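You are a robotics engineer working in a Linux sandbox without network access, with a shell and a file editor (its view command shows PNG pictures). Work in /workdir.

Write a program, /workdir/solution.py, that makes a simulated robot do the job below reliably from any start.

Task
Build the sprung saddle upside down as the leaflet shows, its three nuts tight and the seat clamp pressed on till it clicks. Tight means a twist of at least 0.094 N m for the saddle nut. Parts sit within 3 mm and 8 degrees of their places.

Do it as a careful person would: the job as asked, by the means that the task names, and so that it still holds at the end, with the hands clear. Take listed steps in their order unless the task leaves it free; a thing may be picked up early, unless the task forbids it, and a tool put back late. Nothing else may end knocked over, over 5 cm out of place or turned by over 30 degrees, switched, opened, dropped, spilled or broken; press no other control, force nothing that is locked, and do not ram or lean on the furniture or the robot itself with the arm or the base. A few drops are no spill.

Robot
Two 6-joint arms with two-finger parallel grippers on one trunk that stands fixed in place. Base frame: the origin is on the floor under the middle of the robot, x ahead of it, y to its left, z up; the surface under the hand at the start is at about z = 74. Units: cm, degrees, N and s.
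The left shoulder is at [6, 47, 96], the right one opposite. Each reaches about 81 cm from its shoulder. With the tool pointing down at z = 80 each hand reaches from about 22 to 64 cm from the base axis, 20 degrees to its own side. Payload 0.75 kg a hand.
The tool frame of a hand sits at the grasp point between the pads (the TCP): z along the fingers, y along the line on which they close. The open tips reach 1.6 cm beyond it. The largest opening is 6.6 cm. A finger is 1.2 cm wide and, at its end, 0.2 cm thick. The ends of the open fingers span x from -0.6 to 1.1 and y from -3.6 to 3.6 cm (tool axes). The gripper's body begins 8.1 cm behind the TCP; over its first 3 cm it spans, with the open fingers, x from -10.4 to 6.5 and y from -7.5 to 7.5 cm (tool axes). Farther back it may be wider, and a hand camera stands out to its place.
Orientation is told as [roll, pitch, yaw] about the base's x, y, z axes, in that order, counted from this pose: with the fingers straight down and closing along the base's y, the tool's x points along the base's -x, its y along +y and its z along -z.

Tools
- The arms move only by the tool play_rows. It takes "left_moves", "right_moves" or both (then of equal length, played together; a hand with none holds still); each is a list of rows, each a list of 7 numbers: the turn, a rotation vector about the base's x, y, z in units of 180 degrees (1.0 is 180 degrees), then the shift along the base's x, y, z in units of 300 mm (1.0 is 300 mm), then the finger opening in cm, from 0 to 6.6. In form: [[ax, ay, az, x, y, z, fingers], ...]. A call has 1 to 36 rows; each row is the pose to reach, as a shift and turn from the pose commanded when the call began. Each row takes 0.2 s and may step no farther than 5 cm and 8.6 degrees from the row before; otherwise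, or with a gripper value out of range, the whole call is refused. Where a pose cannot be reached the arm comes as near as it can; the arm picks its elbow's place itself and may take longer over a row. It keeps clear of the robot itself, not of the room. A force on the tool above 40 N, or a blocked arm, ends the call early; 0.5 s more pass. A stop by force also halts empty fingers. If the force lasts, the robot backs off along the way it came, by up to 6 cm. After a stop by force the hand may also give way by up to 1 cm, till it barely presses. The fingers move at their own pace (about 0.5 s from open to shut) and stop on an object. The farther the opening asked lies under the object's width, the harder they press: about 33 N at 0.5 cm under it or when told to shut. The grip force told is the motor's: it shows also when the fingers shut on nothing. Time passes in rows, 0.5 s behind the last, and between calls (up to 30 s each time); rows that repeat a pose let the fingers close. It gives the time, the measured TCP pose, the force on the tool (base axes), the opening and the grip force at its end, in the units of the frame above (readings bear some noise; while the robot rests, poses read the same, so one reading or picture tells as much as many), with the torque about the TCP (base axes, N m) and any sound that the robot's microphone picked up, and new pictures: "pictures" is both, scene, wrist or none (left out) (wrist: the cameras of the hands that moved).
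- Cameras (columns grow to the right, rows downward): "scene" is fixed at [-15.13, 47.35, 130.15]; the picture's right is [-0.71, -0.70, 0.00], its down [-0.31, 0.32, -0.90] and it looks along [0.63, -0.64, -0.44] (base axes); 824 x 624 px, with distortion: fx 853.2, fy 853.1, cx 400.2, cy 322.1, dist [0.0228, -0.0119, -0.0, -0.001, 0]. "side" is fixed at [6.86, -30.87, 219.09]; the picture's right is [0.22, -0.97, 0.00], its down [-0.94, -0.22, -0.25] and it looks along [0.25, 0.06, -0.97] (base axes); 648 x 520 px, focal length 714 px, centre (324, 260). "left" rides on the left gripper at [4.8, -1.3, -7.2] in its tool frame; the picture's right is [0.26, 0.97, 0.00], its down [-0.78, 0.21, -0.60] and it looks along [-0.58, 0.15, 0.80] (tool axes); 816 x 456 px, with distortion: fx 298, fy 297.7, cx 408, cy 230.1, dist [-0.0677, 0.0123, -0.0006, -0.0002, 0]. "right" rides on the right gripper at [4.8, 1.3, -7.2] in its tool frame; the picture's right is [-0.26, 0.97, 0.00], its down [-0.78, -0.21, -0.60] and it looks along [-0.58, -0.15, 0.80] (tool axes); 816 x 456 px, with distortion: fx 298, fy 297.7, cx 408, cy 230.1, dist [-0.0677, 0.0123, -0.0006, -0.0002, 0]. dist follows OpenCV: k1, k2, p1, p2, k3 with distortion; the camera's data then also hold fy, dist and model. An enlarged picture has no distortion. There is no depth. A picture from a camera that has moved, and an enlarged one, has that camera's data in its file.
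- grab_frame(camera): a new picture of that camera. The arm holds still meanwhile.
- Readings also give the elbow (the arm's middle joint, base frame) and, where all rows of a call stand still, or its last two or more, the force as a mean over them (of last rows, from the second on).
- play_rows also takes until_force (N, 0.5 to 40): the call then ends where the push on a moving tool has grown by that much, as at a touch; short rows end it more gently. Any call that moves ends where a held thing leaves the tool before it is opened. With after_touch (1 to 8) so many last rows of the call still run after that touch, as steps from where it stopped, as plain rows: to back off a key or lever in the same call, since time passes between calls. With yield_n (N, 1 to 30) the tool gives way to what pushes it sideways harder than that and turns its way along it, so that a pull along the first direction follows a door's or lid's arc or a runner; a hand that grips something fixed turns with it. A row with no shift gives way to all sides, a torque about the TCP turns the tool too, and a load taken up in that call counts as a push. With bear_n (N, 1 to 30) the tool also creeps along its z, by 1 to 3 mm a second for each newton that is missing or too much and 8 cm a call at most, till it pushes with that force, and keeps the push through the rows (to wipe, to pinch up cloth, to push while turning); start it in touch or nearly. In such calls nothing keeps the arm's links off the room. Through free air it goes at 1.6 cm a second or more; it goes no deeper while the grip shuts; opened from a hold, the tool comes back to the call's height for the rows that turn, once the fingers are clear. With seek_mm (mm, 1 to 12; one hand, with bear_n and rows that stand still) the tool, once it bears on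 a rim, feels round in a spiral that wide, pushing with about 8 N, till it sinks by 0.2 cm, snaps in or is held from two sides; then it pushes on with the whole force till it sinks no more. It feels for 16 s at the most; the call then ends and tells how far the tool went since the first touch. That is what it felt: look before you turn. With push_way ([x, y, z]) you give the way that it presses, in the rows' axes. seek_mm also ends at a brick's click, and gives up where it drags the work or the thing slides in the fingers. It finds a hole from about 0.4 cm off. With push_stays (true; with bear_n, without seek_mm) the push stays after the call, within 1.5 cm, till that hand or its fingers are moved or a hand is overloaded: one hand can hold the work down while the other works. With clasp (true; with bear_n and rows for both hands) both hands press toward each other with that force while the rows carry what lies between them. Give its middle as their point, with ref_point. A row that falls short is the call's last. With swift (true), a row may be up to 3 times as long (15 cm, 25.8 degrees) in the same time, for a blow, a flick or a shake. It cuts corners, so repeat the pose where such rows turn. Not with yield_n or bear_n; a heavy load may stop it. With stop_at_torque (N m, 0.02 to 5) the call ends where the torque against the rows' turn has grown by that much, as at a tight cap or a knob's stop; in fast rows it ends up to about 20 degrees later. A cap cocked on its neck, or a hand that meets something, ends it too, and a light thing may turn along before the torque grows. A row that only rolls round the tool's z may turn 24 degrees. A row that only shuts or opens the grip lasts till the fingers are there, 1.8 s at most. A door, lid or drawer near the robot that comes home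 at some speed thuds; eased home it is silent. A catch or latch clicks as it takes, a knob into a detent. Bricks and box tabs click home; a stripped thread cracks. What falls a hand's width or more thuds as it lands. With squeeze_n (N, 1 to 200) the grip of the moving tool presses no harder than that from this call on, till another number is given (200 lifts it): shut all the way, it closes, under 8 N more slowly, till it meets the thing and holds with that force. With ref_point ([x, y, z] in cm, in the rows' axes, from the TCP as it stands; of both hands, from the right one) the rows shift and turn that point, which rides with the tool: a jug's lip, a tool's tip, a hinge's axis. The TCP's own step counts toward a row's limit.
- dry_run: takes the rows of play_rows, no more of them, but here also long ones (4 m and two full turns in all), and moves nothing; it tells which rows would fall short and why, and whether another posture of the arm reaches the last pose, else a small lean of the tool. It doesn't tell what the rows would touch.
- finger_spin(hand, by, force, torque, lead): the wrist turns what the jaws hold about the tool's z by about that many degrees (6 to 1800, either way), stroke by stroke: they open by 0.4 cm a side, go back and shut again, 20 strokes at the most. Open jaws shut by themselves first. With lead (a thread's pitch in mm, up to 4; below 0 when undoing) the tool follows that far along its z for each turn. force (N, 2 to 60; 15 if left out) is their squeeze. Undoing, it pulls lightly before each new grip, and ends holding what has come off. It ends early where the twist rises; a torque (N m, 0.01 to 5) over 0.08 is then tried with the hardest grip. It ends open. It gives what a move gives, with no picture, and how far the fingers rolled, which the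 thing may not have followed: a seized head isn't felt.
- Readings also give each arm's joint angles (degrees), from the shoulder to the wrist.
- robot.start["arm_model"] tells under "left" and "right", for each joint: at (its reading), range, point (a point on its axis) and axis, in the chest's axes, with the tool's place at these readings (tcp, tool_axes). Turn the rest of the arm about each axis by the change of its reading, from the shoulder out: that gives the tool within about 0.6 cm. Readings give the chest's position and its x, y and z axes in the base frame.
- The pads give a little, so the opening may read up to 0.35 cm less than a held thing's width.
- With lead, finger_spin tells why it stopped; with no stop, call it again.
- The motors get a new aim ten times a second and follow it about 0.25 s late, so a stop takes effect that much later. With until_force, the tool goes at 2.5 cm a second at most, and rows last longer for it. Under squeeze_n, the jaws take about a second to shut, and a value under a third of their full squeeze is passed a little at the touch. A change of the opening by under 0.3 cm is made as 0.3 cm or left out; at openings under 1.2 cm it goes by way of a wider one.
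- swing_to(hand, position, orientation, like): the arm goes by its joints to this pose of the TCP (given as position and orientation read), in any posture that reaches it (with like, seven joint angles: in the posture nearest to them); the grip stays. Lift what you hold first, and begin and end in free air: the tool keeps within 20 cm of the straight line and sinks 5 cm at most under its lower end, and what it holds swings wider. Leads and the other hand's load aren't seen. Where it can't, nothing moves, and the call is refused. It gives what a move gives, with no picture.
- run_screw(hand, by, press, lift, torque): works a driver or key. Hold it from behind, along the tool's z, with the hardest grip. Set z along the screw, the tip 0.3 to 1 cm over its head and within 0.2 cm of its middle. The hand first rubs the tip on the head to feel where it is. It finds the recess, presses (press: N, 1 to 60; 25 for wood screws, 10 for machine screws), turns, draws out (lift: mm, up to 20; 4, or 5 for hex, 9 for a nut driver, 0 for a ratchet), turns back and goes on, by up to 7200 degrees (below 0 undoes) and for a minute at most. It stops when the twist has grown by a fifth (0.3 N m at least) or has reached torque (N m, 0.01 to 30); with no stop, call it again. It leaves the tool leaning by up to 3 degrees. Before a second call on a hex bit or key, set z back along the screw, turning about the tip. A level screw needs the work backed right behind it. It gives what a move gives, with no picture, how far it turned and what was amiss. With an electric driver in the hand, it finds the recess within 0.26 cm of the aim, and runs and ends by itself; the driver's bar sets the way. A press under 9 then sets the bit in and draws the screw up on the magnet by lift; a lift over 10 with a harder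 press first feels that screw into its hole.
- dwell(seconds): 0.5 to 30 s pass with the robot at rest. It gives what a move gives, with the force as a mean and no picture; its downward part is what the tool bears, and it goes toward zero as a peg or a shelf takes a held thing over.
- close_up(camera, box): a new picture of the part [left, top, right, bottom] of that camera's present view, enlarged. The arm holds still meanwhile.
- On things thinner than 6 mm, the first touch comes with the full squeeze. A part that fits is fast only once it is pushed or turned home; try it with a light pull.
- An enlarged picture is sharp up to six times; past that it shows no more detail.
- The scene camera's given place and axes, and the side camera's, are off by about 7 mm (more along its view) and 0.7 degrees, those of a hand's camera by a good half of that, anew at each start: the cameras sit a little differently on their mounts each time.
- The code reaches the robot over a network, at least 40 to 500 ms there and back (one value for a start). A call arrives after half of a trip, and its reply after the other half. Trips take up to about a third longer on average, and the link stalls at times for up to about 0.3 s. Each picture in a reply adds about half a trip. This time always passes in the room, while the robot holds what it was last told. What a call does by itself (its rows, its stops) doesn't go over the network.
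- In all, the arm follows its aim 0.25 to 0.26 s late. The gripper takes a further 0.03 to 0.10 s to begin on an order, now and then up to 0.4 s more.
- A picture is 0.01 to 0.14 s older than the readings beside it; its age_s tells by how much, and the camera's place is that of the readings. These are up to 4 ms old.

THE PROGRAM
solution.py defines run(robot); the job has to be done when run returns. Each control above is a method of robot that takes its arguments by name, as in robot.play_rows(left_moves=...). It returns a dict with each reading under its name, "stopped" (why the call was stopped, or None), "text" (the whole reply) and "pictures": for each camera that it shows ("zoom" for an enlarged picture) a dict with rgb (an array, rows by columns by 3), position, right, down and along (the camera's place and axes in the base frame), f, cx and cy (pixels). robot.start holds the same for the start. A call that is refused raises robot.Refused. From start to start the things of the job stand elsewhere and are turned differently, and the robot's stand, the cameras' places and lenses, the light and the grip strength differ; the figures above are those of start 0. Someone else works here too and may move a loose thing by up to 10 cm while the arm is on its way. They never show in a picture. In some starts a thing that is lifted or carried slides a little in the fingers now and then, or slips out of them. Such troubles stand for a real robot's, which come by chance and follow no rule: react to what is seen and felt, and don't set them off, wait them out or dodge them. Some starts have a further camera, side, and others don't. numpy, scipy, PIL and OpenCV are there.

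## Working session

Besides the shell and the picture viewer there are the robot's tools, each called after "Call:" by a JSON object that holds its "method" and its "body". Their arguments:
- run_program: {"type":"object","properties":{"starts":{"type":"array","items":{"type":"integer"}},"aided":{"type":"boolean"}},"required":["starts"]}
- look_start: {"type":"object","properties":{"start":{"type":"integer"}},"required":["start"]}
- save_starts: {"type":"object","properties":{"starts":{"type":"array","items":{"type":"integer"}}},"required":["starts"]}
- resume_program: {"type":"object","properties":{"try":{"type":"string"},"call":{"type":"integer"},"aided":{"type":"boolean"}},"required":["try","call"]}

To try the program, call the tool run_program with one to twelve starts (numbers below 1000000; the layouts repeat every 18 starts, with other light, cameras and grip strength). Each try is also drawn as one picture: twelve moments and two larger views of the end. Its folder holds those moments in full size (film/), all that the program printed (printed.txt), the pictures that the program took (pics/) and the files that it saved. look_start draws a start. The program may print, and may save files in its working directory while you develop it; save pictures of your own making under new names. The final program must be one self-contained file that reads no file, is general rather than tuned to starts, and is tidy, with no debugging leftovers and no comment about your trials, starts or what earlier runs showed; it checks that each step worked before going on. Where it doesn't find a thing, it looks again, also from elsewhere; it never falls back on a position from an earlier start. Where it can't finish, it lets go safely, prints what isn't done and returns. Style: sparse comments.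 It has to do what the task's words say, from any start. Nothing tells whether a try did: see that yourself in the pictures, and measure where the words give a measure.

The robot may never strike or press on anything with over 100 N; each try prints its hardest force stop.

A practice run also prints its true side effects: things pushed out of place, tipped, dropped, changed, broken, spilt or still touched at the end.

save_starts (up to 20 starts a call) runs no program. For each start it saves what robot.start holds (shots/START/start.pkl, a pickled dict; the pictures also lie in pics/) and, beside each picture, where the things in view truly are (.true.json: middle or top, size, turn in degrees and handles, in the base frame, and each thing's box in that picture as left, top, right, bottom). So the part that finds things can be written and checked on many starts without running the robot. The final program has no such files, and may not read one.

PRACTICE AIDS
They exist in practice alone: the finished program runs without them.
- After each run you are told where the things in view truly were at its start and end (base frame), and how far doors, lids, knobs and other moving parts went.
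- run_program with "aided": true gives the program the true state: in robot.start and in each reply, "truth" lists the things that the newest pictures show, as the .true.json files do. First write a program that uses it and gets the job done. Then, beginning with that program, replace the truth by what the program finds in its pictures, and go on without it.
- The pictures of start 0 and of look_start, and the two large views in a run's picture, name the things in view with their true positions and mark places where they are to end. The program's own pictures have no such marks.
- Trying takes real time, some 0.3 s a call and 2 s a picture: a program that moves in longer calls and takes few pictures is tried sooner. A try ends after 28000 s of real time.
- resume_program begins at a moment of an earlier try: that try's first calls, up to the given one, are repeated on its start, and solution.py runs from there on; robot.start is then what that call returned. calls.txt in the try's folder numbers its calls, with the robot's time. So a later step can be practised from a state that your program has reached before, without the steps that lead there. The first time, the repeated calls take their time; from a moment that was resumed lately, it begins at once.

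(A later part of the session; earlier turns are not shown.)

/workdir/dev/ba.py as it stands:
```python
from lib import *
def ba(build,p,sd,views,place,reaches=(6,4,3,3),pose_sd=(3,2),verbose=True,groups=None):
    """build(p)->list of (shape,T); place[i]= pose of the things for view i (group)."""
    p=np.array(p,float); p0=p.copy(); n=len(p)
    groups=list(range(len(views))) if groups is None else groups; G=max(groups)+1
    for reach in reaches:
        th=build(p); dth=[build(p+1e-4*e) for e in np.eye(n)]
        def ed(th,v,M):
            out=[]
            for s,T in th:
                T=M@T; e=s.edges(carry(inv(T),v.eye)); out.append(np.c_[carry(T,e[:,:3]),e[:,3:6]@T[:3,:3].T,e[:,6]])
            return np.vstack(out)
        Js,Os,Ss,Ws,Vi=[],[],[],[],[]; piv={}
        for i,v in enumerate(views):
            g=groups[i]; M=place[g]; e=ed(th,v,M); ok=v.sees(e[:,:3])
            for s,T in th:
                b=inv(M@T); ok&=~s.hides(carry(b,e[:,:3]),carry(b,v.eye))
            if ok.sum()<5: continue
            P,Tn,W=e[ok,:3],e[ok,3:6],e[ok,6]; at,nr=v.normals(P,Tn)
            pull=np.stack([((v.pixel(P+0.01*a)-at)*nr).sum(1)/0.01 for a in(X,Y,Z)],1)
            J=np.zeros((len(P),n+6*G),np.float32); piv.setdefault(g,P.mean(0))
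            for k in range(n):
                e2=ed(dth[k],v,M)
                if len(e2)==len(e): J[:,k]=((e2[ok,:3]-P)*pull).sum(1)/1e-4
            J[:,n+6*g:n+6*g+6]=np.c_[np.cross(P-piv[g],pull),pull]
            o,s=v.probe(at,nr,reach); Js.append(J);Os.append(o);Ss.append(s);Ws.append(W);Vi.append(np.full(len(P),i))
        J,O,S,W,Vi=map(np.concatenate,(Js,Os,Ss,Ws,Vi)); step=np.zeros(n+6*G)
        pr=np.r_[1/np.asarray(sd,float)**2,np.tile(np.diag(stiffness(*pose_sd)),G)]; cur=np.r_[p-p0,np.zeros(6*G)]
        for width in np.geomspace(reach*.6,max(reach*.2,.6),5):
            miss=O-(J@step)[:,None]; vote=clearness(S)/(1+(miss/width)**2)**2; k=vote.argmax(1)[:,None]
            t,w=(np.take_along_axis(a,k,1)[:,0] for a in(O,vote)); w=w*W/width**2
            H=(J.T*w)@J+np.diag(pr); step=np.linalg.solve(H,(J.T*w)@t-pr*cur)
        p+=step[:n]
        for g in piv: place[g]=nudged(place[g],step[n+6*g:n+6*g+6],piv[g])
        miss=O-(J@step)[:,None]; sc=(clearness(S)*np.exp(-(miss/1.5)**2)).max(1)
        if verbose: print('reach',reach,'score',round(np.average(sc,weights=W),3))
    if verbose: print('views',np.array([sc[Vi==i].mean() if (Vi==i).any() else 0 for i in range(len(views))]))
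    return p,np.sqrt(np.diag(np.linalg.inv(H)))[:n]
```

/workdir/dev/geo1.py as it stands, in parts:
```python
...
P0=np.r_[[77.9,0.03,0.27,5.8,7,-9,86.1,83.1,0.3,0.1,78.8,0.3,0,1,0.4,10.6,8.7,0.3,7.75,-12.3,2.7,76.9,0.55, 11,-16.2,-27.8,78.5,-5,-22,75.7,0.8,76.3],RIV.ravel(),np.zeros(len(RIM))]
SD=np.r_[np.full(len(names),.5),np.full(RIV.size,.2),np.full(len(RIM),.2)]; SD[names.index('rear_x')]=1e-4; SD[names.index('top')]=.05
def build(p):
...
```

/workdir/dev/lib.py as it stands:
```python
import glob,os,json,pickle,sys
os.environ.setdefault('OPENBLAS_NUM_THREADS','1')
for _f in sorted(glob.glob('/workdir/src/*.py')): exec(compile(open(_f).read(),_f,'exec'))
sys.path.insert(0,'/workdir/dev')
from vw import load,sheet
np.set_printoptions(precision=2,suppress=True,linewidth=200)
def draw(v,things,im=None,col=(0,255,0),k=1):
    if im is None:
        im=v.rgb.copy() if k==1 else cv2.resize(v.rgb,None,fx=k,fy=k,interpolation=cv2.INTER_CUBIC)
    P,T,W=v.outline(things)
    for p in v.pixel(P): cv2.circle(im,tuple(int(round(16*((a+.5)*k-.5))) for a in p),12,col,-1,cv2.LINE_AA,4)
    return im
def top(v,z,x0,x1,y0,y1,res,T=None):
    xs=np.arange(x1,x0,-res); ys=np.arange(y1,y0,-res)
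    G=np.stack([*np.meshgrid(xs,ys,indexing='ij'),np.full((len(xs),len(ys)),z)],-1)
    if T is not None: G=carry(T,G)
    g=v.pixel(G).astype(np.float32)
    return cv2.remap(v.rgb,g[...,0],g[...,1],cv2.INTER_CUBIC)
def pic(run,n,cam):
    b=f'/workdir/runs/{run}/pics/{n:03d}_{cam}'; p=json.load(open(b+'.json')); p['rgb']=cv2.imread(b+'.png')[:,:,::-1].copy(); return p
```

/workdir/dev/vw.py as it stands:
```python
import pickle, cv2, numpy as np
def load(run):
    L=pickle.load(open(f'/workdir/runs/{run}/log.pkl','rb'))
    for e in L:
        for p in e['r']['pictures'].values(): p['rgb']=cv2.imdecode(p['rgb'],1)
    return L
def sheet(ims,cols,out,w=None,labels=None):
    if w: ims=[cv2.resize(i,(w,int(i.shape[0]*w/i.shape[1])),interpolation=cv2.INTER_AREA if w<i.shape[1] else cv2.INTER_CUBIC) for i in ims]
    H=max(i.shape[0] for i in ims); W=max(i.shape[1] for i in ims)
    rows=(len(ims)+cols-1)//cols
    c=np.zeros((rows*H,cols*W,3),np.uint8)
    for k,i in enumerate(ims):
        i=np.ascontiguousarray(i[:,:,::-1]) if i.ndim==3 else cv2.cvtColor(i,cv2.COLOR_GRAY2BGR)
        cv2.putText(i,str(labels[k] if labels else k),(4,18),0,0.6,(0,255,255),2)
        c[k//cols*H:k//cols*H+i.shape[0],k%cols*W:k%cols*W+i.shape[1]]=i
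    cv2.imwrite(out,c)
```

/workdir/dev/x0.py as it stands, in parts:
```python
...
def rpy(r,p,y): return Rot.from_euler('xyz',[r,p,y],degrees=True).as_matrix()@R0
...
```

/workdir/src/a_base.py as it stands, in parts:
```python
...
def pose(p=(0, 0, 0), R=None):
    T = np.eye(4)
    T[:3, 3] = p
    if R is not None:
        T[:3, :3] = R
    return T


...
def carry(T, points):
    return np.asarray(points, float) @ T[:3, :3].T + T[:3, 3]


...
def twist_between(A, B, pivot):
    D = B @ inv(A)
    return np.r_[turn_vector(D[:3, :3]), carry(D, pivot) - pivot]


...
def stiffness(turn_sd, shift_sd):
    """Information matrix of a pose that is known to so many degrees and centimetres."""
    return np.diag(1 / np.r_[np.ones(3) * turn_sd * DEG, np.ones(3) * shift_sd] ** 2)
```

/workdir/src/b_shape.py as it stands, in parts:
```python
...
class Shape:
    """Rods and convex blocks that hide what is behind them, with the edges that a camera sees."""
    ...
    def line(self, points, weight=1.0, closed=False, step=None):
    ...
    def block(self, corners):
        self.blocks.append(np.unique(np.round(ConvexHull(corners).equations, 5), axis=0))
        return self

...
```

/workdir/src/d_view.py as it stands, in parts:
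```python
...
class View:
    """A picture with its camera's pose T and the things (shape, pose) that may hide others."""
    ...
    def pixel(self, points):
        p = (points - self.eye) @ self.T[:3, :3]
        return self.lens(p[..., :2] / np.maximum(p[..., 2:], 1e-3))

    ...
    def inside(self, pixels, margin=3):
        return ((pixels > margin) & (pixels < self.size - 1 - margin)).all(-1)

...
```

```bash
cd /workdir; ls pics | head -30; cd dev; cat > geo2.py <<'E'
from geo1 import *
views,place=pickle.load(open('/tmp/geo1.pkl','rb'))
import time; t=time.time()
groups=[i//2 for i in range(len(views))]; pl=place[::2]
p,sd=ba(build,P0,SD,views,pl,reaches=(10,8,6,4,3,3),groups=groups)
print(time.time()-t)
for n,a,b,c in zip(names,P0,p,sd): print(n,a,round(b,3),round(c,3))
pickle.dump((p,pl),open('/tmp/geo2.pkl','wb'))
th=build(p)
sheet([draw(views[i],[(s,pl[i//2]@T) for s,T in th]) for i in (1,3,7,9,19,27)],2,'/tmp/a.png')
E
python geo2.py
```

```text
reach 10 score 0.413
reach 8 score 0.48
reach 6 score 0.489
reach 4 score 0.492
reach 3 score 0.505
reach 3 score 0.539
views [0.52 0.6  0.5  0.52 0.57 0.65 0.57 0.6  0.48 0.58 0.51 0.55 0.53 0.64 0.52 0.59 0.52 0.51 0.48 0.57 0.47 0.49 0.5  0.63 0.53 0.59 0.46 0.52 0.47 0.49 0.5  0.58 0.52 0.58 0.53 0.54]
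12.722755908966064
plate 77.9 78.079 0.012
rivz 0.03 0.582 0.005
rivr 0.27 0.265 0.001
stud_y 5.8 5.807 0.003
rear_x 7.0 7.0 0.0
nose_x -9.0 -9.032 0.009
top 86.1 86.152 0.009
ntop 83.1 83.183 0.011
tipr 0.3 0.312 0.001
cham 0.1 0.1 0.5
rimz 78.8 79.338 0.011
rimw 0.3 0.005 0.001
sadx 0.0 0.227 0.009
sady 1.0 1.008 0.005
studr 0.4 0.401 0.001
pegx1 10.6 10.591 0.014
pegy1 8.7 8.873 0.01
pegx2 0.3 0.324 0.006
pegy2 7.75 7.938 0.012
pegx3 -12.3 -12.453 0.007
pegy3 2.7 2.289 0.007
pegz 76.9 76.829 0.025
pegr 0.55 0.498 0.004
tx 11.0 10.915 0.014
ty1 -16.2 -16.639 0.015
ty2 -27.8 -28.391 0.023
tz 78.5 78.368 0.026
sx -5.0 -5.154 0.014
sy -22.0 -21.712 0.048
sz 75.7 76.417 0.057
tr 0.8 0.758 0.008
nutz 76.3 76.3 0.5
```

View /tmp/a.png

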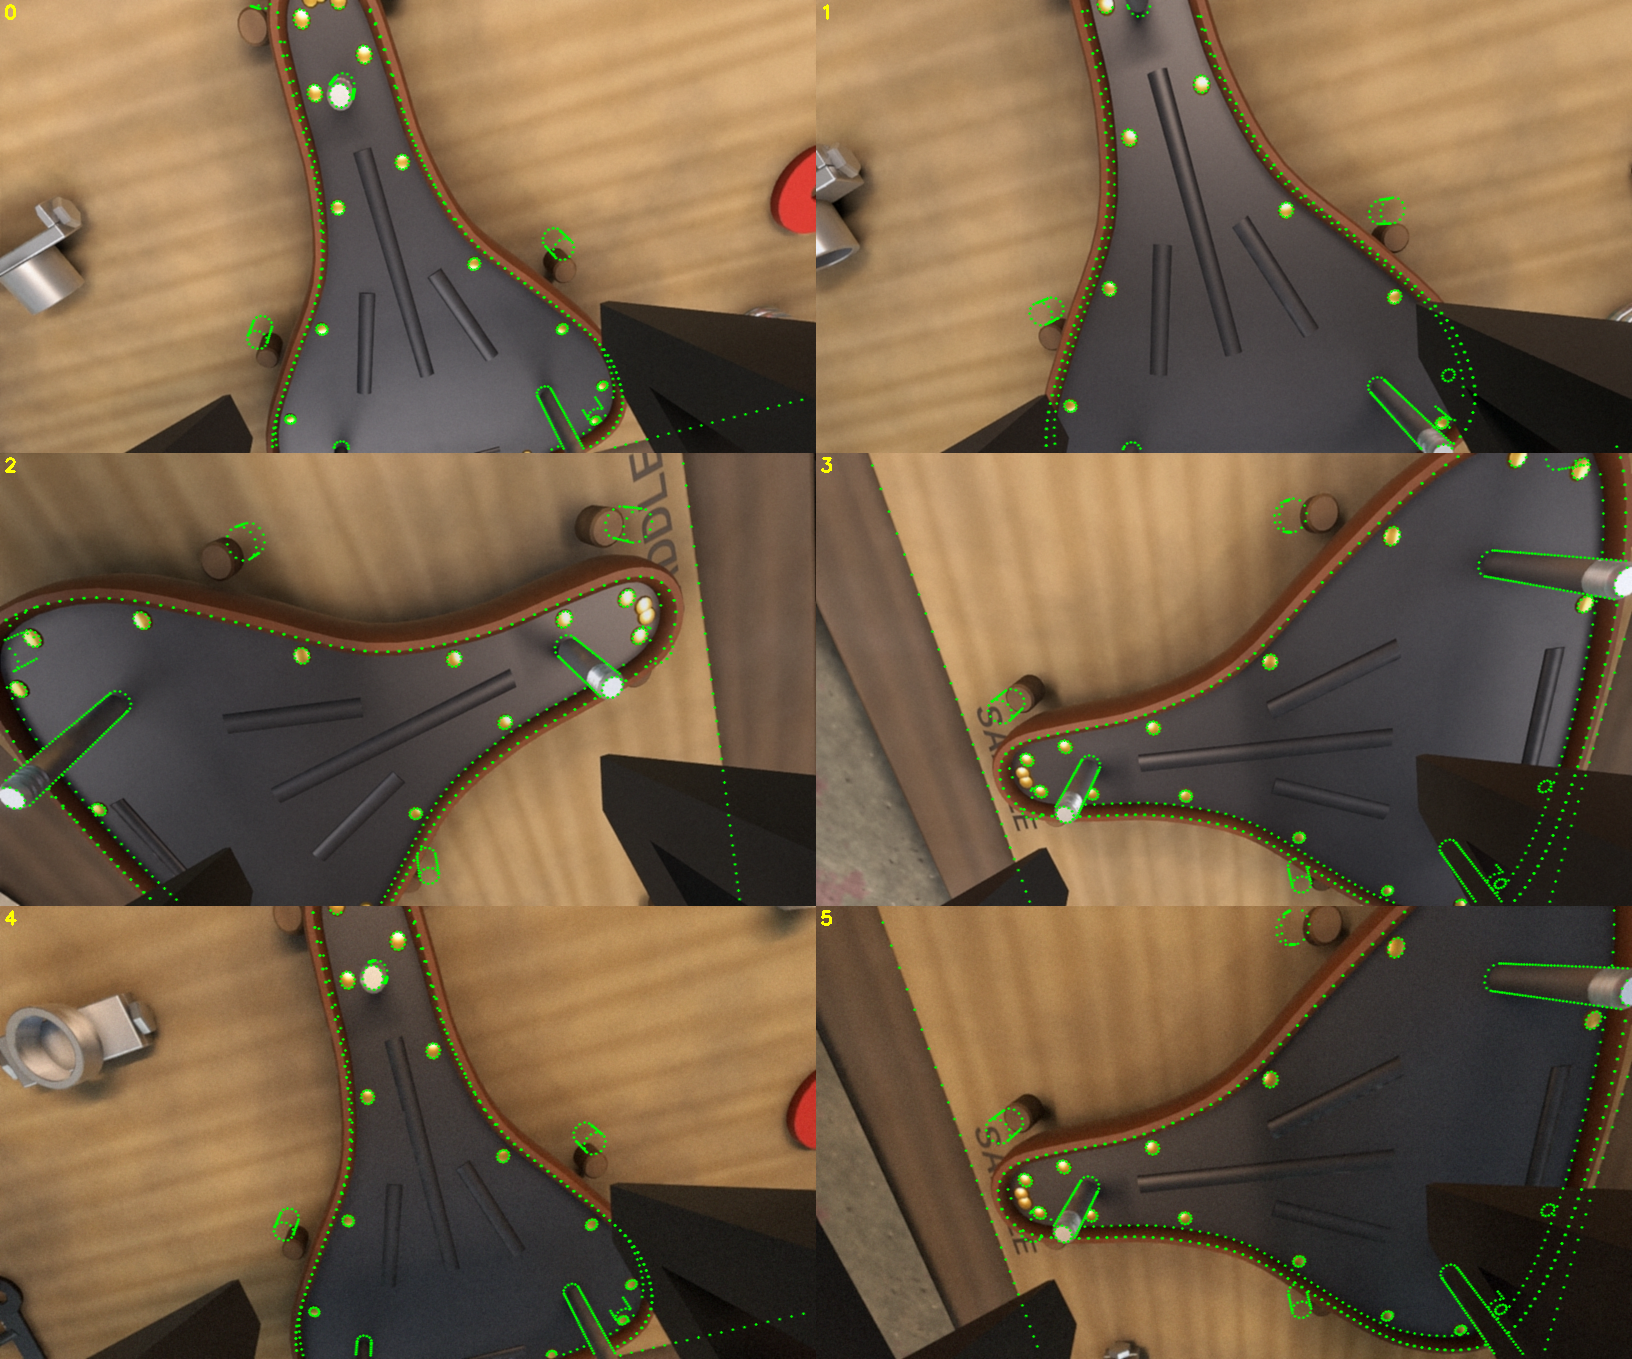

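```bash
cd /workdir/dev; cat > geo3.py <<'E'
from geo1 import *
views,place=pickle.load(open('/tmp/geo1.pkl','rb')); p,pl=pickle.load(open('/tmp/geo2.pkl','rb'))
def mosaic(z,x0,x1,y0,y1,res,idx):
    S=[]
    xs=np.arange(x1,x0,-res); ys=np.arange(y1,y0,-res)
    G=np.stack([*np.meshgrid(xs,ys,indexing='ij'),np.full((len(xs),len(ys)),z)],-1)
    for i in idx:
        v=views[i]; g=v.pixel(carry(pl[i//2],G)).astype(np.float32); im=cv2.remap(v.rgb,g[...,0],g[...,1],cv2.INTER_CUBIC).astype(np.float32)
        im[~v.inside(g)|(im.max(2)<32)]=np.nan; S.append(im)
    im=np.nan_to_num(np.nanmedian(S,0)).astype(np.uint8)
    for x in range(int(np.ceil(x0)),int(x1)+1):
        for y in range(int(np.ceil(y0)),int(y1)+1):
            cv2.circle(im,(int(round((y1-y)/res)),int(round((x1-x)/res))),2 if x%5==0 and y%5==0 else 1,(0,255,0) if x%5 or y%5 else (0,255,255),-1)
    return im
import warnings; warnings.simplefilter('ignore')
sheet([mosaic(78.2,-15,15,-10,12,.03,range(0,18)),mosaic(76.9,-15,15,-10,12,.03,range(0,18))],2,'/tmp/a.png')
E
python geo3.py
```

```text
(no output)
```

View /tmp/a.png

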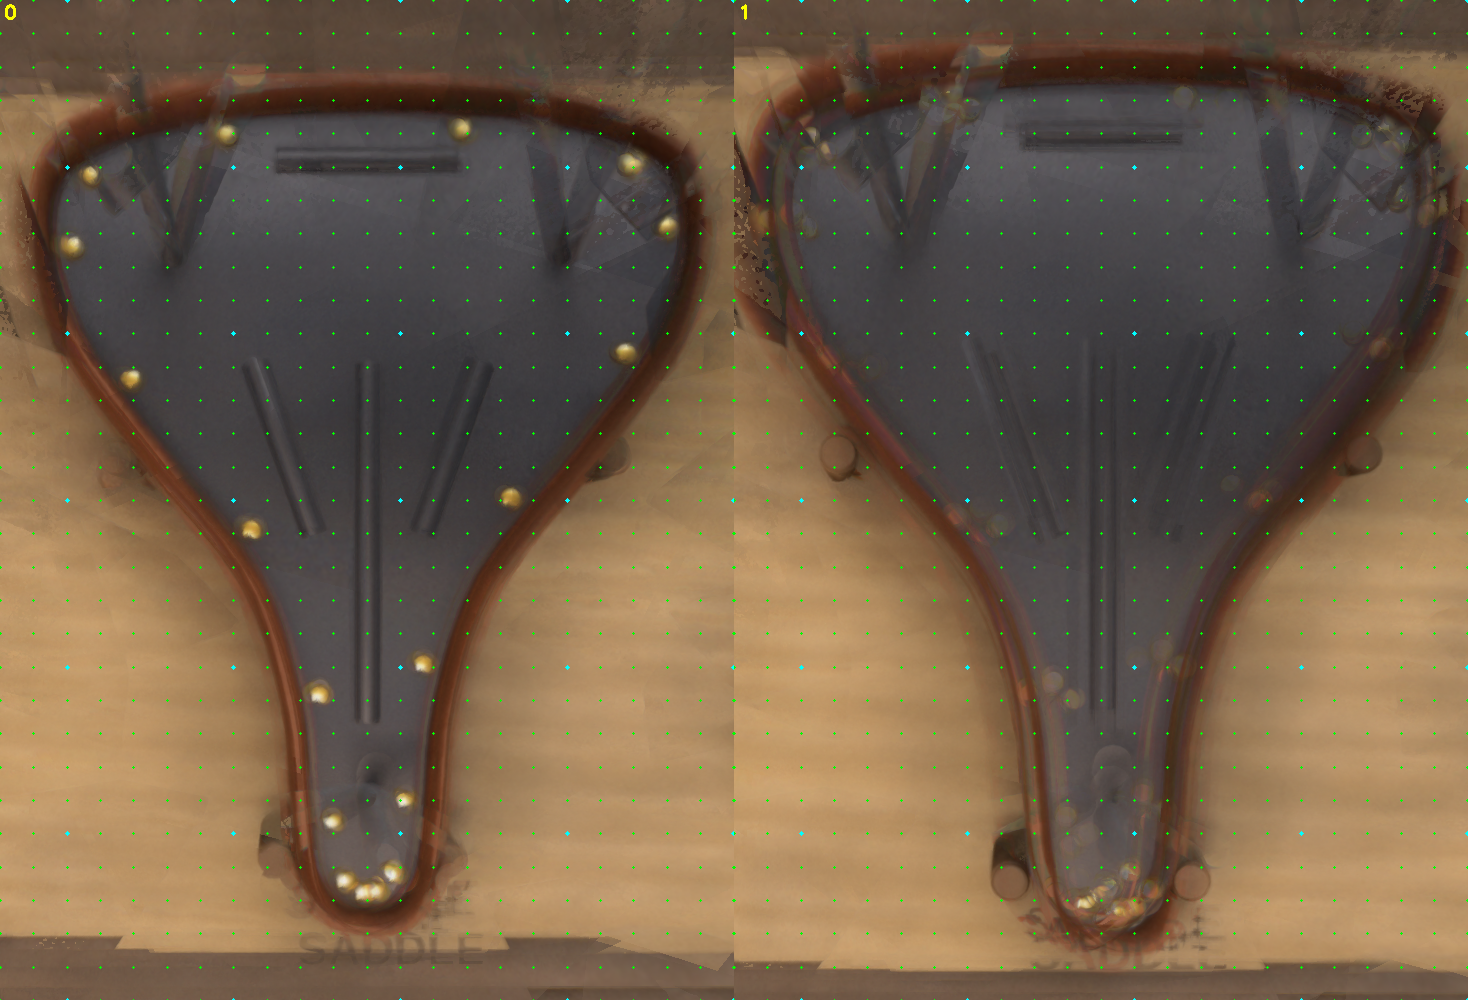

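```bash
cd /workdir/dev; cat > f1.py <<'E'
from lib import *
L=load('003_start0'); ims=[]
for e in L:
    if e['tag']=='open' and e['r']['pictures']:
        print(list(e['r']['pictures']),e['r'].get('right_opening'),e['r'].get('left_opening'))
        for c,p in e['r']['pictures'].items():
            if c in('right',): ims.append((255*(p['rgb']/255.)**.45).astype(np.uint8))
sheet(ims[:4],2,'/tmp/a.png')
E
python f1.py
```

```text
['right'] None None
['right'] None None
['right'] None None
['right'] None None
```

View /tmp/a.png

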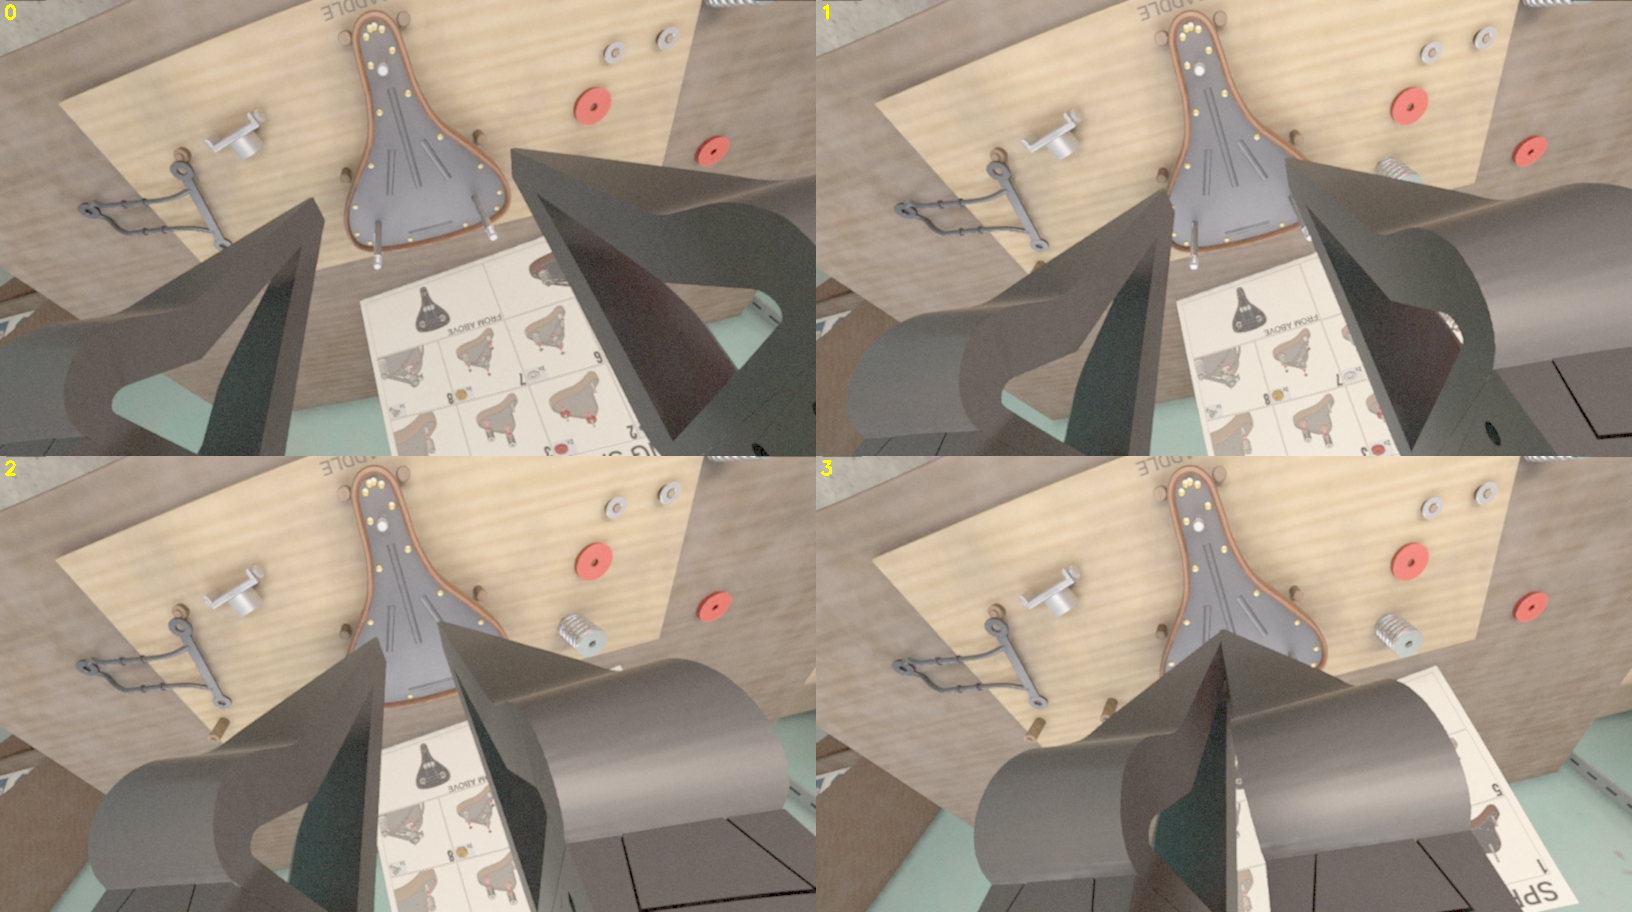

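```bash
cd /workdir/dev; cat > f2.py <<'E'
from lib import *
from x0 import rpy
def tool(r,h): return pose(r[h+'_position'],rpy(*r[h+'_orientation']))
S=[];M={'left':[],'right':[]}
for n in range(18):
    r=pickle.load(open(f'/workdir/shots/{n}/start.pkl','rb'))
    for h in('left','right'):
        v=View(r['pictures'][h]); v.T=inv(tool(r,h))@v.T; M[h].append(v.T); s=1 if h=='left' else -1
        xs=np.arange(-3,6,.015); zs=np.arange(2.5,-7,-.015); zz,xx=np.meshgrid(zs,xs,indexing='ij')
        g=v.pixel(np.stack([xx,np.full_like(xx,3.3*s),zz],-1)).astype(np.float32)
        S.append(cv2.remap(v.rgb,g[...,0],g[...,1],cv2.INTER_CUBIC))
        if n<3: print(h,v.f,v.centre,v.dist)
for h in M: print(np.round(np.mean(M[h],0),4).tolist(),np.std(M[h],0).max())
def grid(im):
    im=(255*(im/255.)**.45).astype(np.uint8)
    for x in range(-2,6):
        for z in range(-6,3): cv2.circle(im,(int((x+3)/.015),int((2.5-z)/.015)),3 if x==0 and z==0 else 1,(0,255,0),-1)
    return im
sheet([grid(np.median(S,0)),grid(S[1]),grid(S[4])],3,'/tmp/a.png')
E
python f2.py
```

```text
left [298.  297.7] [408.  230.1] [-0.07  0.01 -0.   -0.    0.  ]
right [298.  297.7] [408.  230.1] [-0.07  0.01 -0.   -0.    0.  ]
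left [298.  297.7] [408.  230.1] [-0.07  0.01 -0.   -0.    0.  ]
right [298.  297.7] [408.  230.1] [-0.07  0.01 -0.   -0.    0.  ]
left [298.  297.7] [408.  230.1] [-0.07  0.01 -0.   -0.    0.  ]
right [298.  297.7] [408.  230.1] [-0.07  0.01 -0.   -0.    0.  ]
[[0.2559, -0.7756, -0.577, 4.8184], [0.9667, 0.2056, 0.1524, -1.256], [0.0004, -0.5968, 0.8024, -7.2784], [0.0, 0.0, 0.0, 1.0]] 0.03518552114792114
[[-0.2561, -0.7757, -0.5768, 4.8447], [0.9666, -0.2054, -0.153, 1.2405], [0.0002, -0.5968, 0.8024, -7.22], [0.0, 0.0, 0.0, 1.0]] 0.05187319231132572
```

View /tmp/a.png

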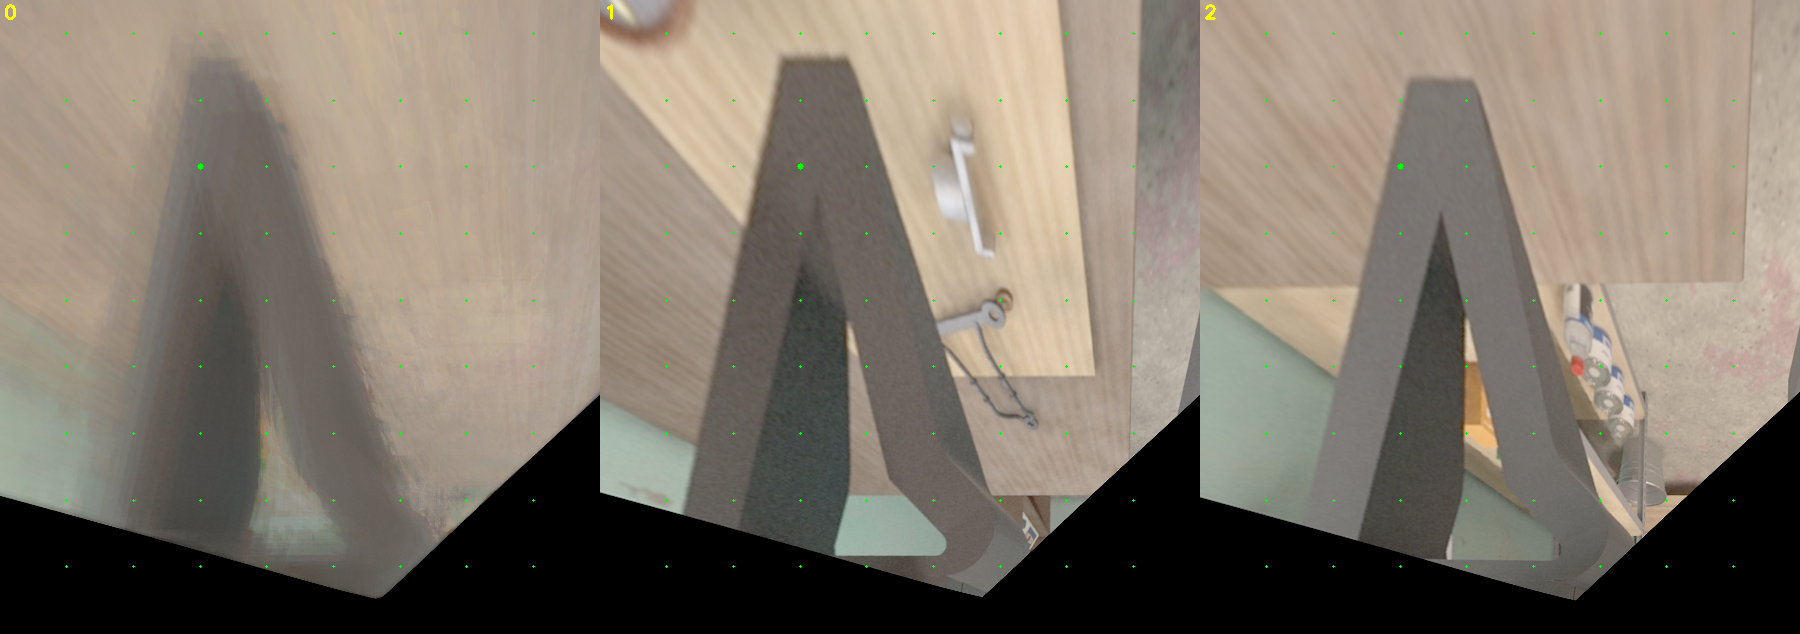

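```bash
cd /workdir/dev; cat > f3.py <<'E'
from ba import *
from x0 import rpy
def tool(r,h): return pose(r[h+'_position'],rpy(*r[h+'_orientation']))
names='xb xa tip g0 gs sa sb t0 ts cx cz cr cl wx wz ws c0'.split()
P0=np.array([-.2,.7,1.6,0,.01,.215,.215,.2,.3,2.05,-5.5,.85,2.4,.25,-.4,.22,0])
SD=np.array([.1,.1,.02,.1,.02,.05,.05,.1,.1,.3,.3,.3,.5,.2,.2,.05,.1])
def finger(p,s,rich=True):
    d=dict(zip(names,p)); sh=Shape(0.15)
    def pt(side,outer,z):
        u=d['tip']-z
        return np.array([d['xa']+d['sa']*u if side else d['xb']-d['sb']*u, s*(d['g0']+d['gs']*u+(d['t0']+d['ts']*u if outer else 0)),z])
    sh.block([pt(a,b,z) for a in(0,1) for b in(0,1) for z in(d['tip'],-6)])
    sh.line([pt(0,0,-4),pt(0,0,d['tip'])]).line([pt(0,0,d['tip']),pt(1,0,d['tip'])],step=.06).line([pt(1,0,d['tip']),pt(1,0,-3.5)],.5).line([pt(1,1,d['tip']),pt(1,1,-3.8)])
    sh.line([pt(1,0,d['tip']),pt(1,1,d['tip'])],step=.06)
    y=lambda z:s*(d['g0']+d['gs']*(d['tip']-z))
    for k in(1,-1): sh.line([[d['wx'],y(d['wz']),d['wz']],[d['wx']+k*d['ws']*3.5,y(d['wz']-3.5),d['wz']-3.5]],.5)
    sh.rod((d['cx'],y(-5.5)+s*d['c0'],d['cz']),(d['cx'],s*d['cl'],d['cz']),d['cr'],rims=(.3,.3),flank=1)
    return sh
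views=[];groups=[];ops=[]
for n in range(18):
    r=pickle.load(open(f'/workdir/shots/{n}/start.pkl','rb'))
    for h in('left','right'):
        v=View(r['pictures'][h]); v.T=inv(tool(r,h))@v.T; views.append(v); groups.append(len(views)-1); ops.append(6.6)
for e in load('003_start0'):
    if 'right_opening' in e['r']: last=e['r']
    if e['tag']=='open' and e['r']['pictures']:
        v=View(e['r']['pictures']['right']); v.T=inv(tool(last,'right'))@v.T; views.append(v); groups.append(1); ops.append(last['right_opening'])
print(ops[-4:])
for v in views: v.tone=np.log(cv2.GaussianBlur(v.rgb.astype(np.float32),(0,0),.7)+12)*90
def both(p,o): return [(finger(p,s),pose((0,s*o/2,0))) for s in(1,-1)]
if __name__=='__main__':
    import ba as B
    place=[]
    for i in range(36):
        fs=[Fit([views[i]],both(P0,6.6),views[i].eye,stiffness(.5,.3),(30,20,12,8,5),start=np.r_[0,0,0,d]) for d in np.r_[np.eye(3)*.4,-np.eye(3)*.4]]
        f=max(fs,key=lambda f:f.score); place.append(f.move); print(i,round(f.score,2),f.twist[:3]/DEG,f.twist[3:])
    pickle.dump(place,open('/tmp/f3.pkl','wb'))
    idx=[0,1,4,7,37,39]
    sheet([draw(views[i],[(s,place[groups[i]]@T) for s,T in both(P0,ops[i])],(255*(views[i].rgb/255.)**.5).astype(np.uint8)) for i in idx],2,'/tmp/a.png')
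E
python f3.py
```

```text
[6.6, 4.0, 2.0, 0.0]
0 0.42 [-0.28 -0.47 -0.14] [-0.05 -0.26  0.52]
1 0.46 [ 0.71 -0.55  0.04] [0.16 0.23 0.08]
2 0.49 [-0.58 -0.35 -0.34] [ 0.39 -0.14  0.43]
3 0.36 [ 0.58 -0.13  0.23] [ 0.23 -0.09  0.49]
4 0.44 [-0.6  -0.24  0.  ] [ 0.33 -0.05  0.04]
5 0.45 [ 0.43 -0.68 -0.02] [-0.09  0.15  0.45]
6 0.41 [-0.57 -0.44 -0.25] [-0.15  0.19  0.36]
7 0.44 [ 0.68 -0.24  0.43] [ 0.29 -0.14 -0.05]
8 0.43 [-0.61 -0.44 -0.22] [0.48 0.03 0.16]
9 0.36 [ 0.41 -0.12  0.26] [ 0.4  -0.04 -0.24]
10 0.43 [ 0.05 -0.75 -0.11] [-0.09 -0.22  0.25]
11 0.46 [ 0.69 -0.41  0.32] [0.48 0.05 0.04]
12 0.41 [-0.42 -0.69 -0.24] [-0.02  0.27  0.36]
13 0.41 [ 0.4  -0.59  0.04] [0.08 0.12 0.05]
14 0.57 [-0.69 -0.66  0.02] [ 0.42 -0.33 -0.01]
15 0.37 [ 0.44 -0.53  0.17] [0.08 0.05 0.27]
16 0.36 [-0.33 -0.56  0.18] [-0.2  -0.03  0.45]
17 0.58 [ 0.56 -0.33  0.36] [ 0.94  0.03 -0.35]
18 0.46 [-0.6  -0.72  0.13] [ 0.09 -0.26  0.37]
19 0.48 [ 0.56 -0.03  0.26] [0.37 0.09 0.65]
20 0.46 [-0.13 -0.7  -0.22] [ 0.4  -0.14 -0.53]
21 0.24 [0.17 0.54 0.19] [ 0.64 -0.14 -0.02]
22 0.48 [-0.57 -0.35 -0.16] [ 0.27 -0.37  0.3 ]
23 0.37 [ 0.49 -0.5  -0.02] [-0.13  0.15  0.34]
24 0.49 [-0.44 -0.68  0.  ] [ 0.15 -0.21  0.03]
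25 0.37 [ 0.6  -0.54  0.06] [ 0.02 -0.22  0.08]
26 0.58 [-0.39 -0.66 -0.34] [ 0.46 -0.33 -0.17]
27 0.2 [ 0.04 -0.04  0.2 ] [ 0.55 -0.13  0.15]
28 0.43 [-0.5  -0.55  0.03] [ 0.27 -0.16  0.  ]
29 0.41 [ 0.37 -0.51  0.42] [ 0.23 -0.18  0.19]
30 0.45 [-0.15 -0.82 -0.17] [ 0.22 -0.17 -0.16]
31 0.53 [ 0.61 -0.62 -0.04] [0.47 0.43 0.25]
32 0.44 [-0.44 -0.72  0.02] [-0.13 -0.03  0.53]
33 0.4 [ 0.54 -0.38  0.38] [ 0.43 -0.29  0.05]
34 0.35 [-0.16 -0.12  0.03] [-0.33 -0.06  0.28]
35 0.54 [ 0.3  -0.54  0.31] [0.55 0.36 0.03]
```

View /tmp/a.png

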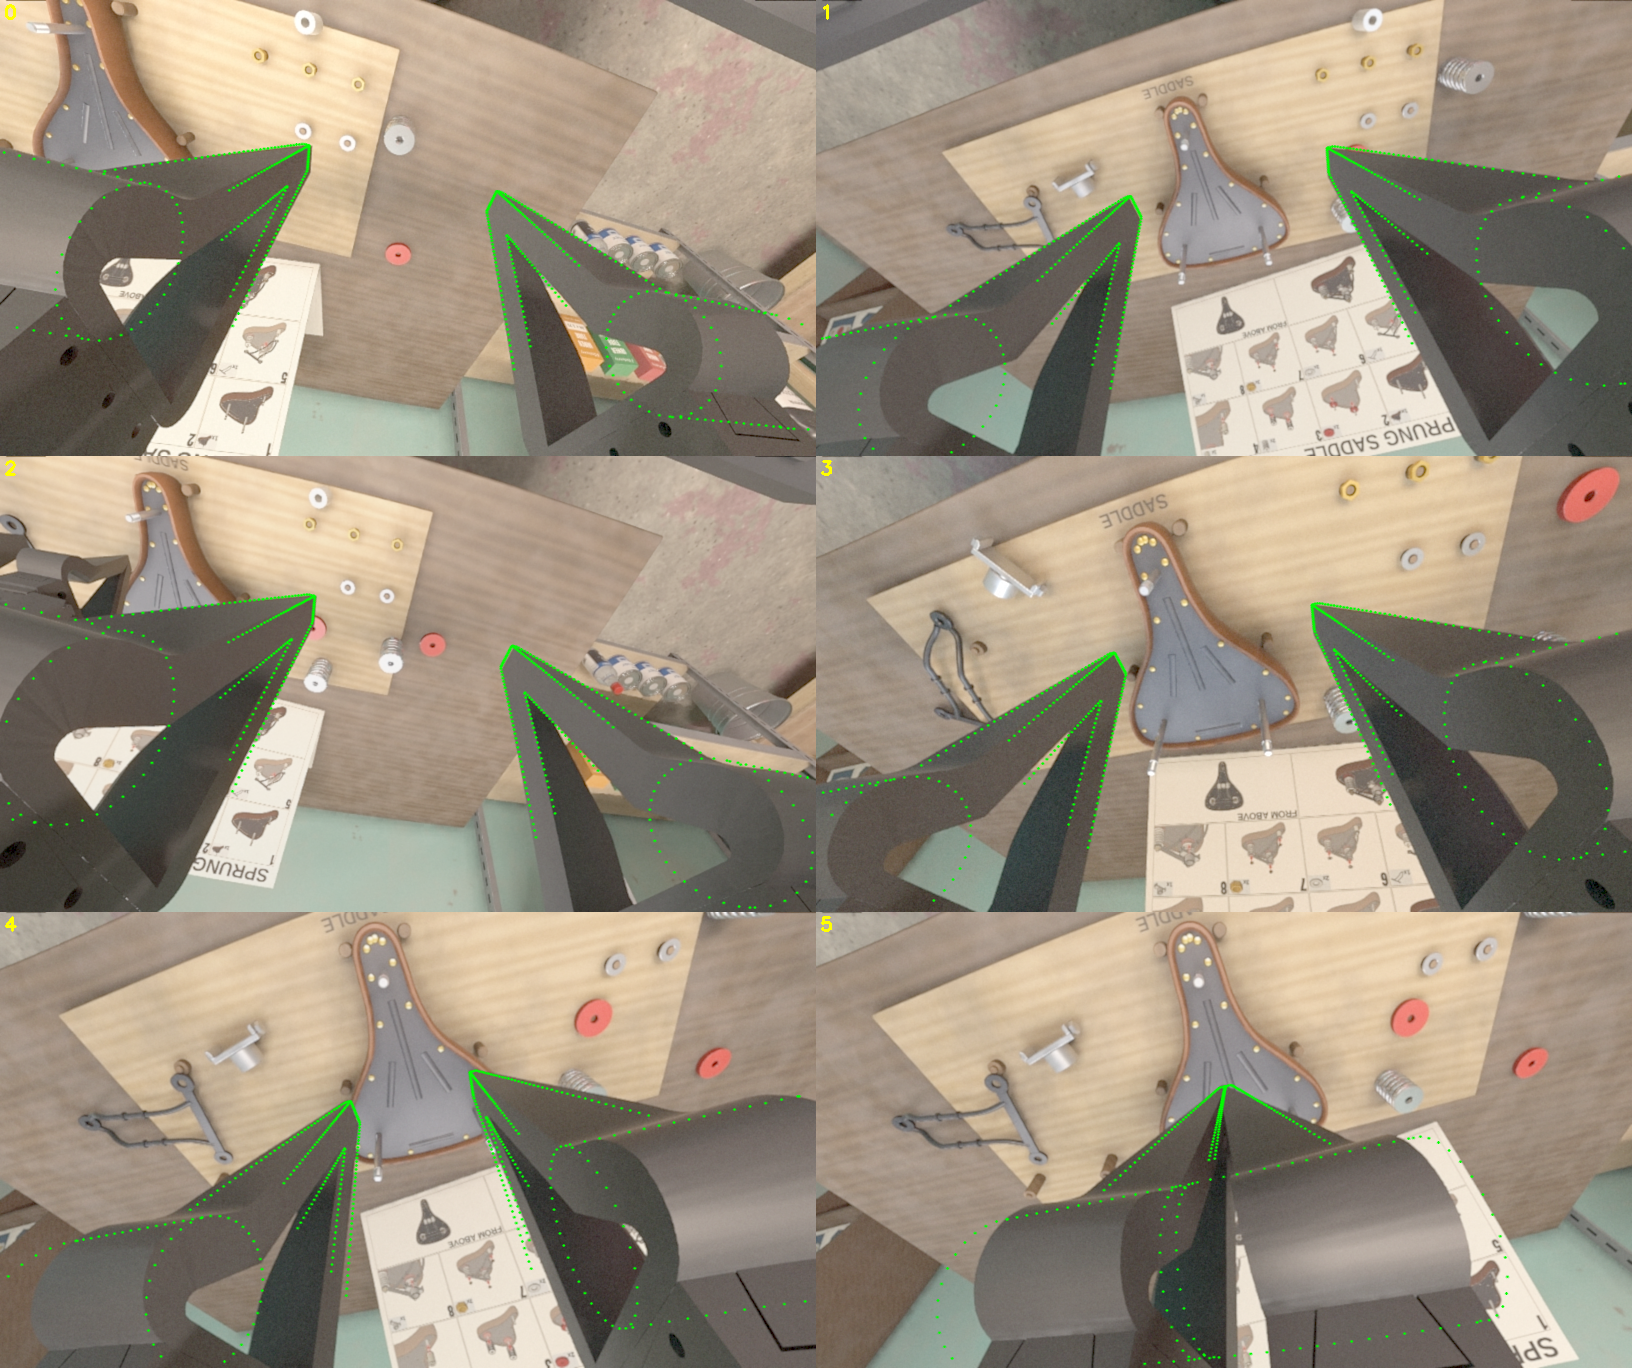

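```bash
cd /workdir/dev; python - <<'E'
s=open('ba.py').read()
s=s.replace("th=build(p); dth=[build(p+1e-4*e) for e in np.eye(n)]","TH=build(p); DTH=[build(p+1e-4*e) for e in np.eye(n)]")
s=s.replace("g=groups[i]; M=place[g];","th,dth=(TH(i),[d(i) for d in DTH]) if callable(TH) else (TH,DTH)\n            g=groups[i]; M=place[g];")
s=s.replace("def ba(build,p,sd,views,place,reaches=(6,4,3,3),pose_sd=(3,2),verbose=True,groups=None):","def ba(build,p,sd,views,place,reaches=(6,4,3,3),pose_sd=(3,2),verbose=True,groups=None,anchor=None):")
s=s.replace("cur=np.r_[p-p0,np.zeros(6*G)]","cur=np.r_[p-p0,np.zeros(6*G)]\n        if anchor is not None:\n            for g in piv: cur[n+6*g:n+6*g+6]=twist_between(anchor[g],place[g],piv[g])")
s=s.replace("piv.setdefault(g,P.mean(0))","piv.setdefault(g,P.mean(0) if anchor is None else v.eye)")
open('ba.py','w').write(s)
E
cat > f4.py <<'E'
from f3 import *
place=pickle.load(open('/tmp/f3.pkl','rb'))
def build(p):
    F={s:finger(p,s) for s in(1,-1)}
    return lambda i:[(F[s],pose((0,s*ops[i]/2,0))) for s in(1,-1)]
P0[names.index('cr')]=.8; P0[names.index('cl')]=2.2;P0[names.index('gs')]=.03
p,sd=ba(build,P0,SD,views,place,reaches=(20,15,12,10,8,8,6,6,4,4,3,3),groups=groups,pose_sd=(.1,.1),anchor=[np.eye(4)]*36)
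for n,a,b,c in zip(names,P0,p,sd): print(n,a,round(b,3),round(c,3))
tw=np.array([twist_between(np.eye(4),place[i],views[i].eye) for i in range(36)]); tw[:,:3]/=DEG
print(tw[::2].mean(0),tw[::2].std(0),tw[1::2].mean(0),tw[1::2].std(0))
pickle.dump((p,place),open('/tmp/f4.pkl','wb'))
idx=[0,1,38,7,37,39]
sheet([draw(views[i],[(s,place[groups[i]]@T) for s,T in both(p,ops[i])],(255*(views[i].rgb/255.)**.5).astype(np.uint8)) for i in idx],2,'/tmp/a.png')
E
python f4.py
```

```text
[6.6, 4.0, 2.0, 0.0]
reach 20 score 0.52
reach 15 score 0.542
reach 12 score 0.566
reach 10 score 0.603
reach 8 score 0.625
reach 8 score 0.634
reach 6 score 0.653
reach 6 score 0.654
reach 4 score 0.66
reach 4 score 0.662
reach 3 score 0.664
reach 3 score 0.664
views [0.65 0.51 0.62 0.55 0.6  0.63 0.67 0.62 0.62 0.59 0.65 0.61 0.69 0.62 0.67 0.63 0.65 0.62 0.66 0.61 0.64 0.24 0.61 0.6  0.66 0.66 0.63 0.18 0.64 0.6  0.63 0.59 0.68 0.58 0.6  0.66 0.62 0.28 0.32
 0.32]
xb -0.2 -0.112 0.017
xa 0.7 0.869 0.017
tip 1.6 1.61 0.014
g0 0.0 -0.019 0.003
gs 0.03 0.094 0.001
sa 0.215 0.201 0.001
sb 0.215 0.35 0.002
t0 0.2 0.153 0.005
ts 0.3 0.339 0.002
cx 2.05 1.809 0.019
cz -5.5 -4.927 0.014
cr 0.8 0.937 0.007
cl 2.2 2.594 0.013
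wx 0.25 0.143 0.017
wz -0.4 0.365 0.022
ws 0.22 0.207 0.001
c0 0.0 0.065 0.006
[-0.03 -0.01  0.   -0.1  -0.01  0.02] [0.18 0.16 0.17 0.27 0.18 0.35] [ 0.02  0.02  0.05  0.11 -0.13  0.01] [0.15 0.13 0.14 0.3  0.21 0.32]
```

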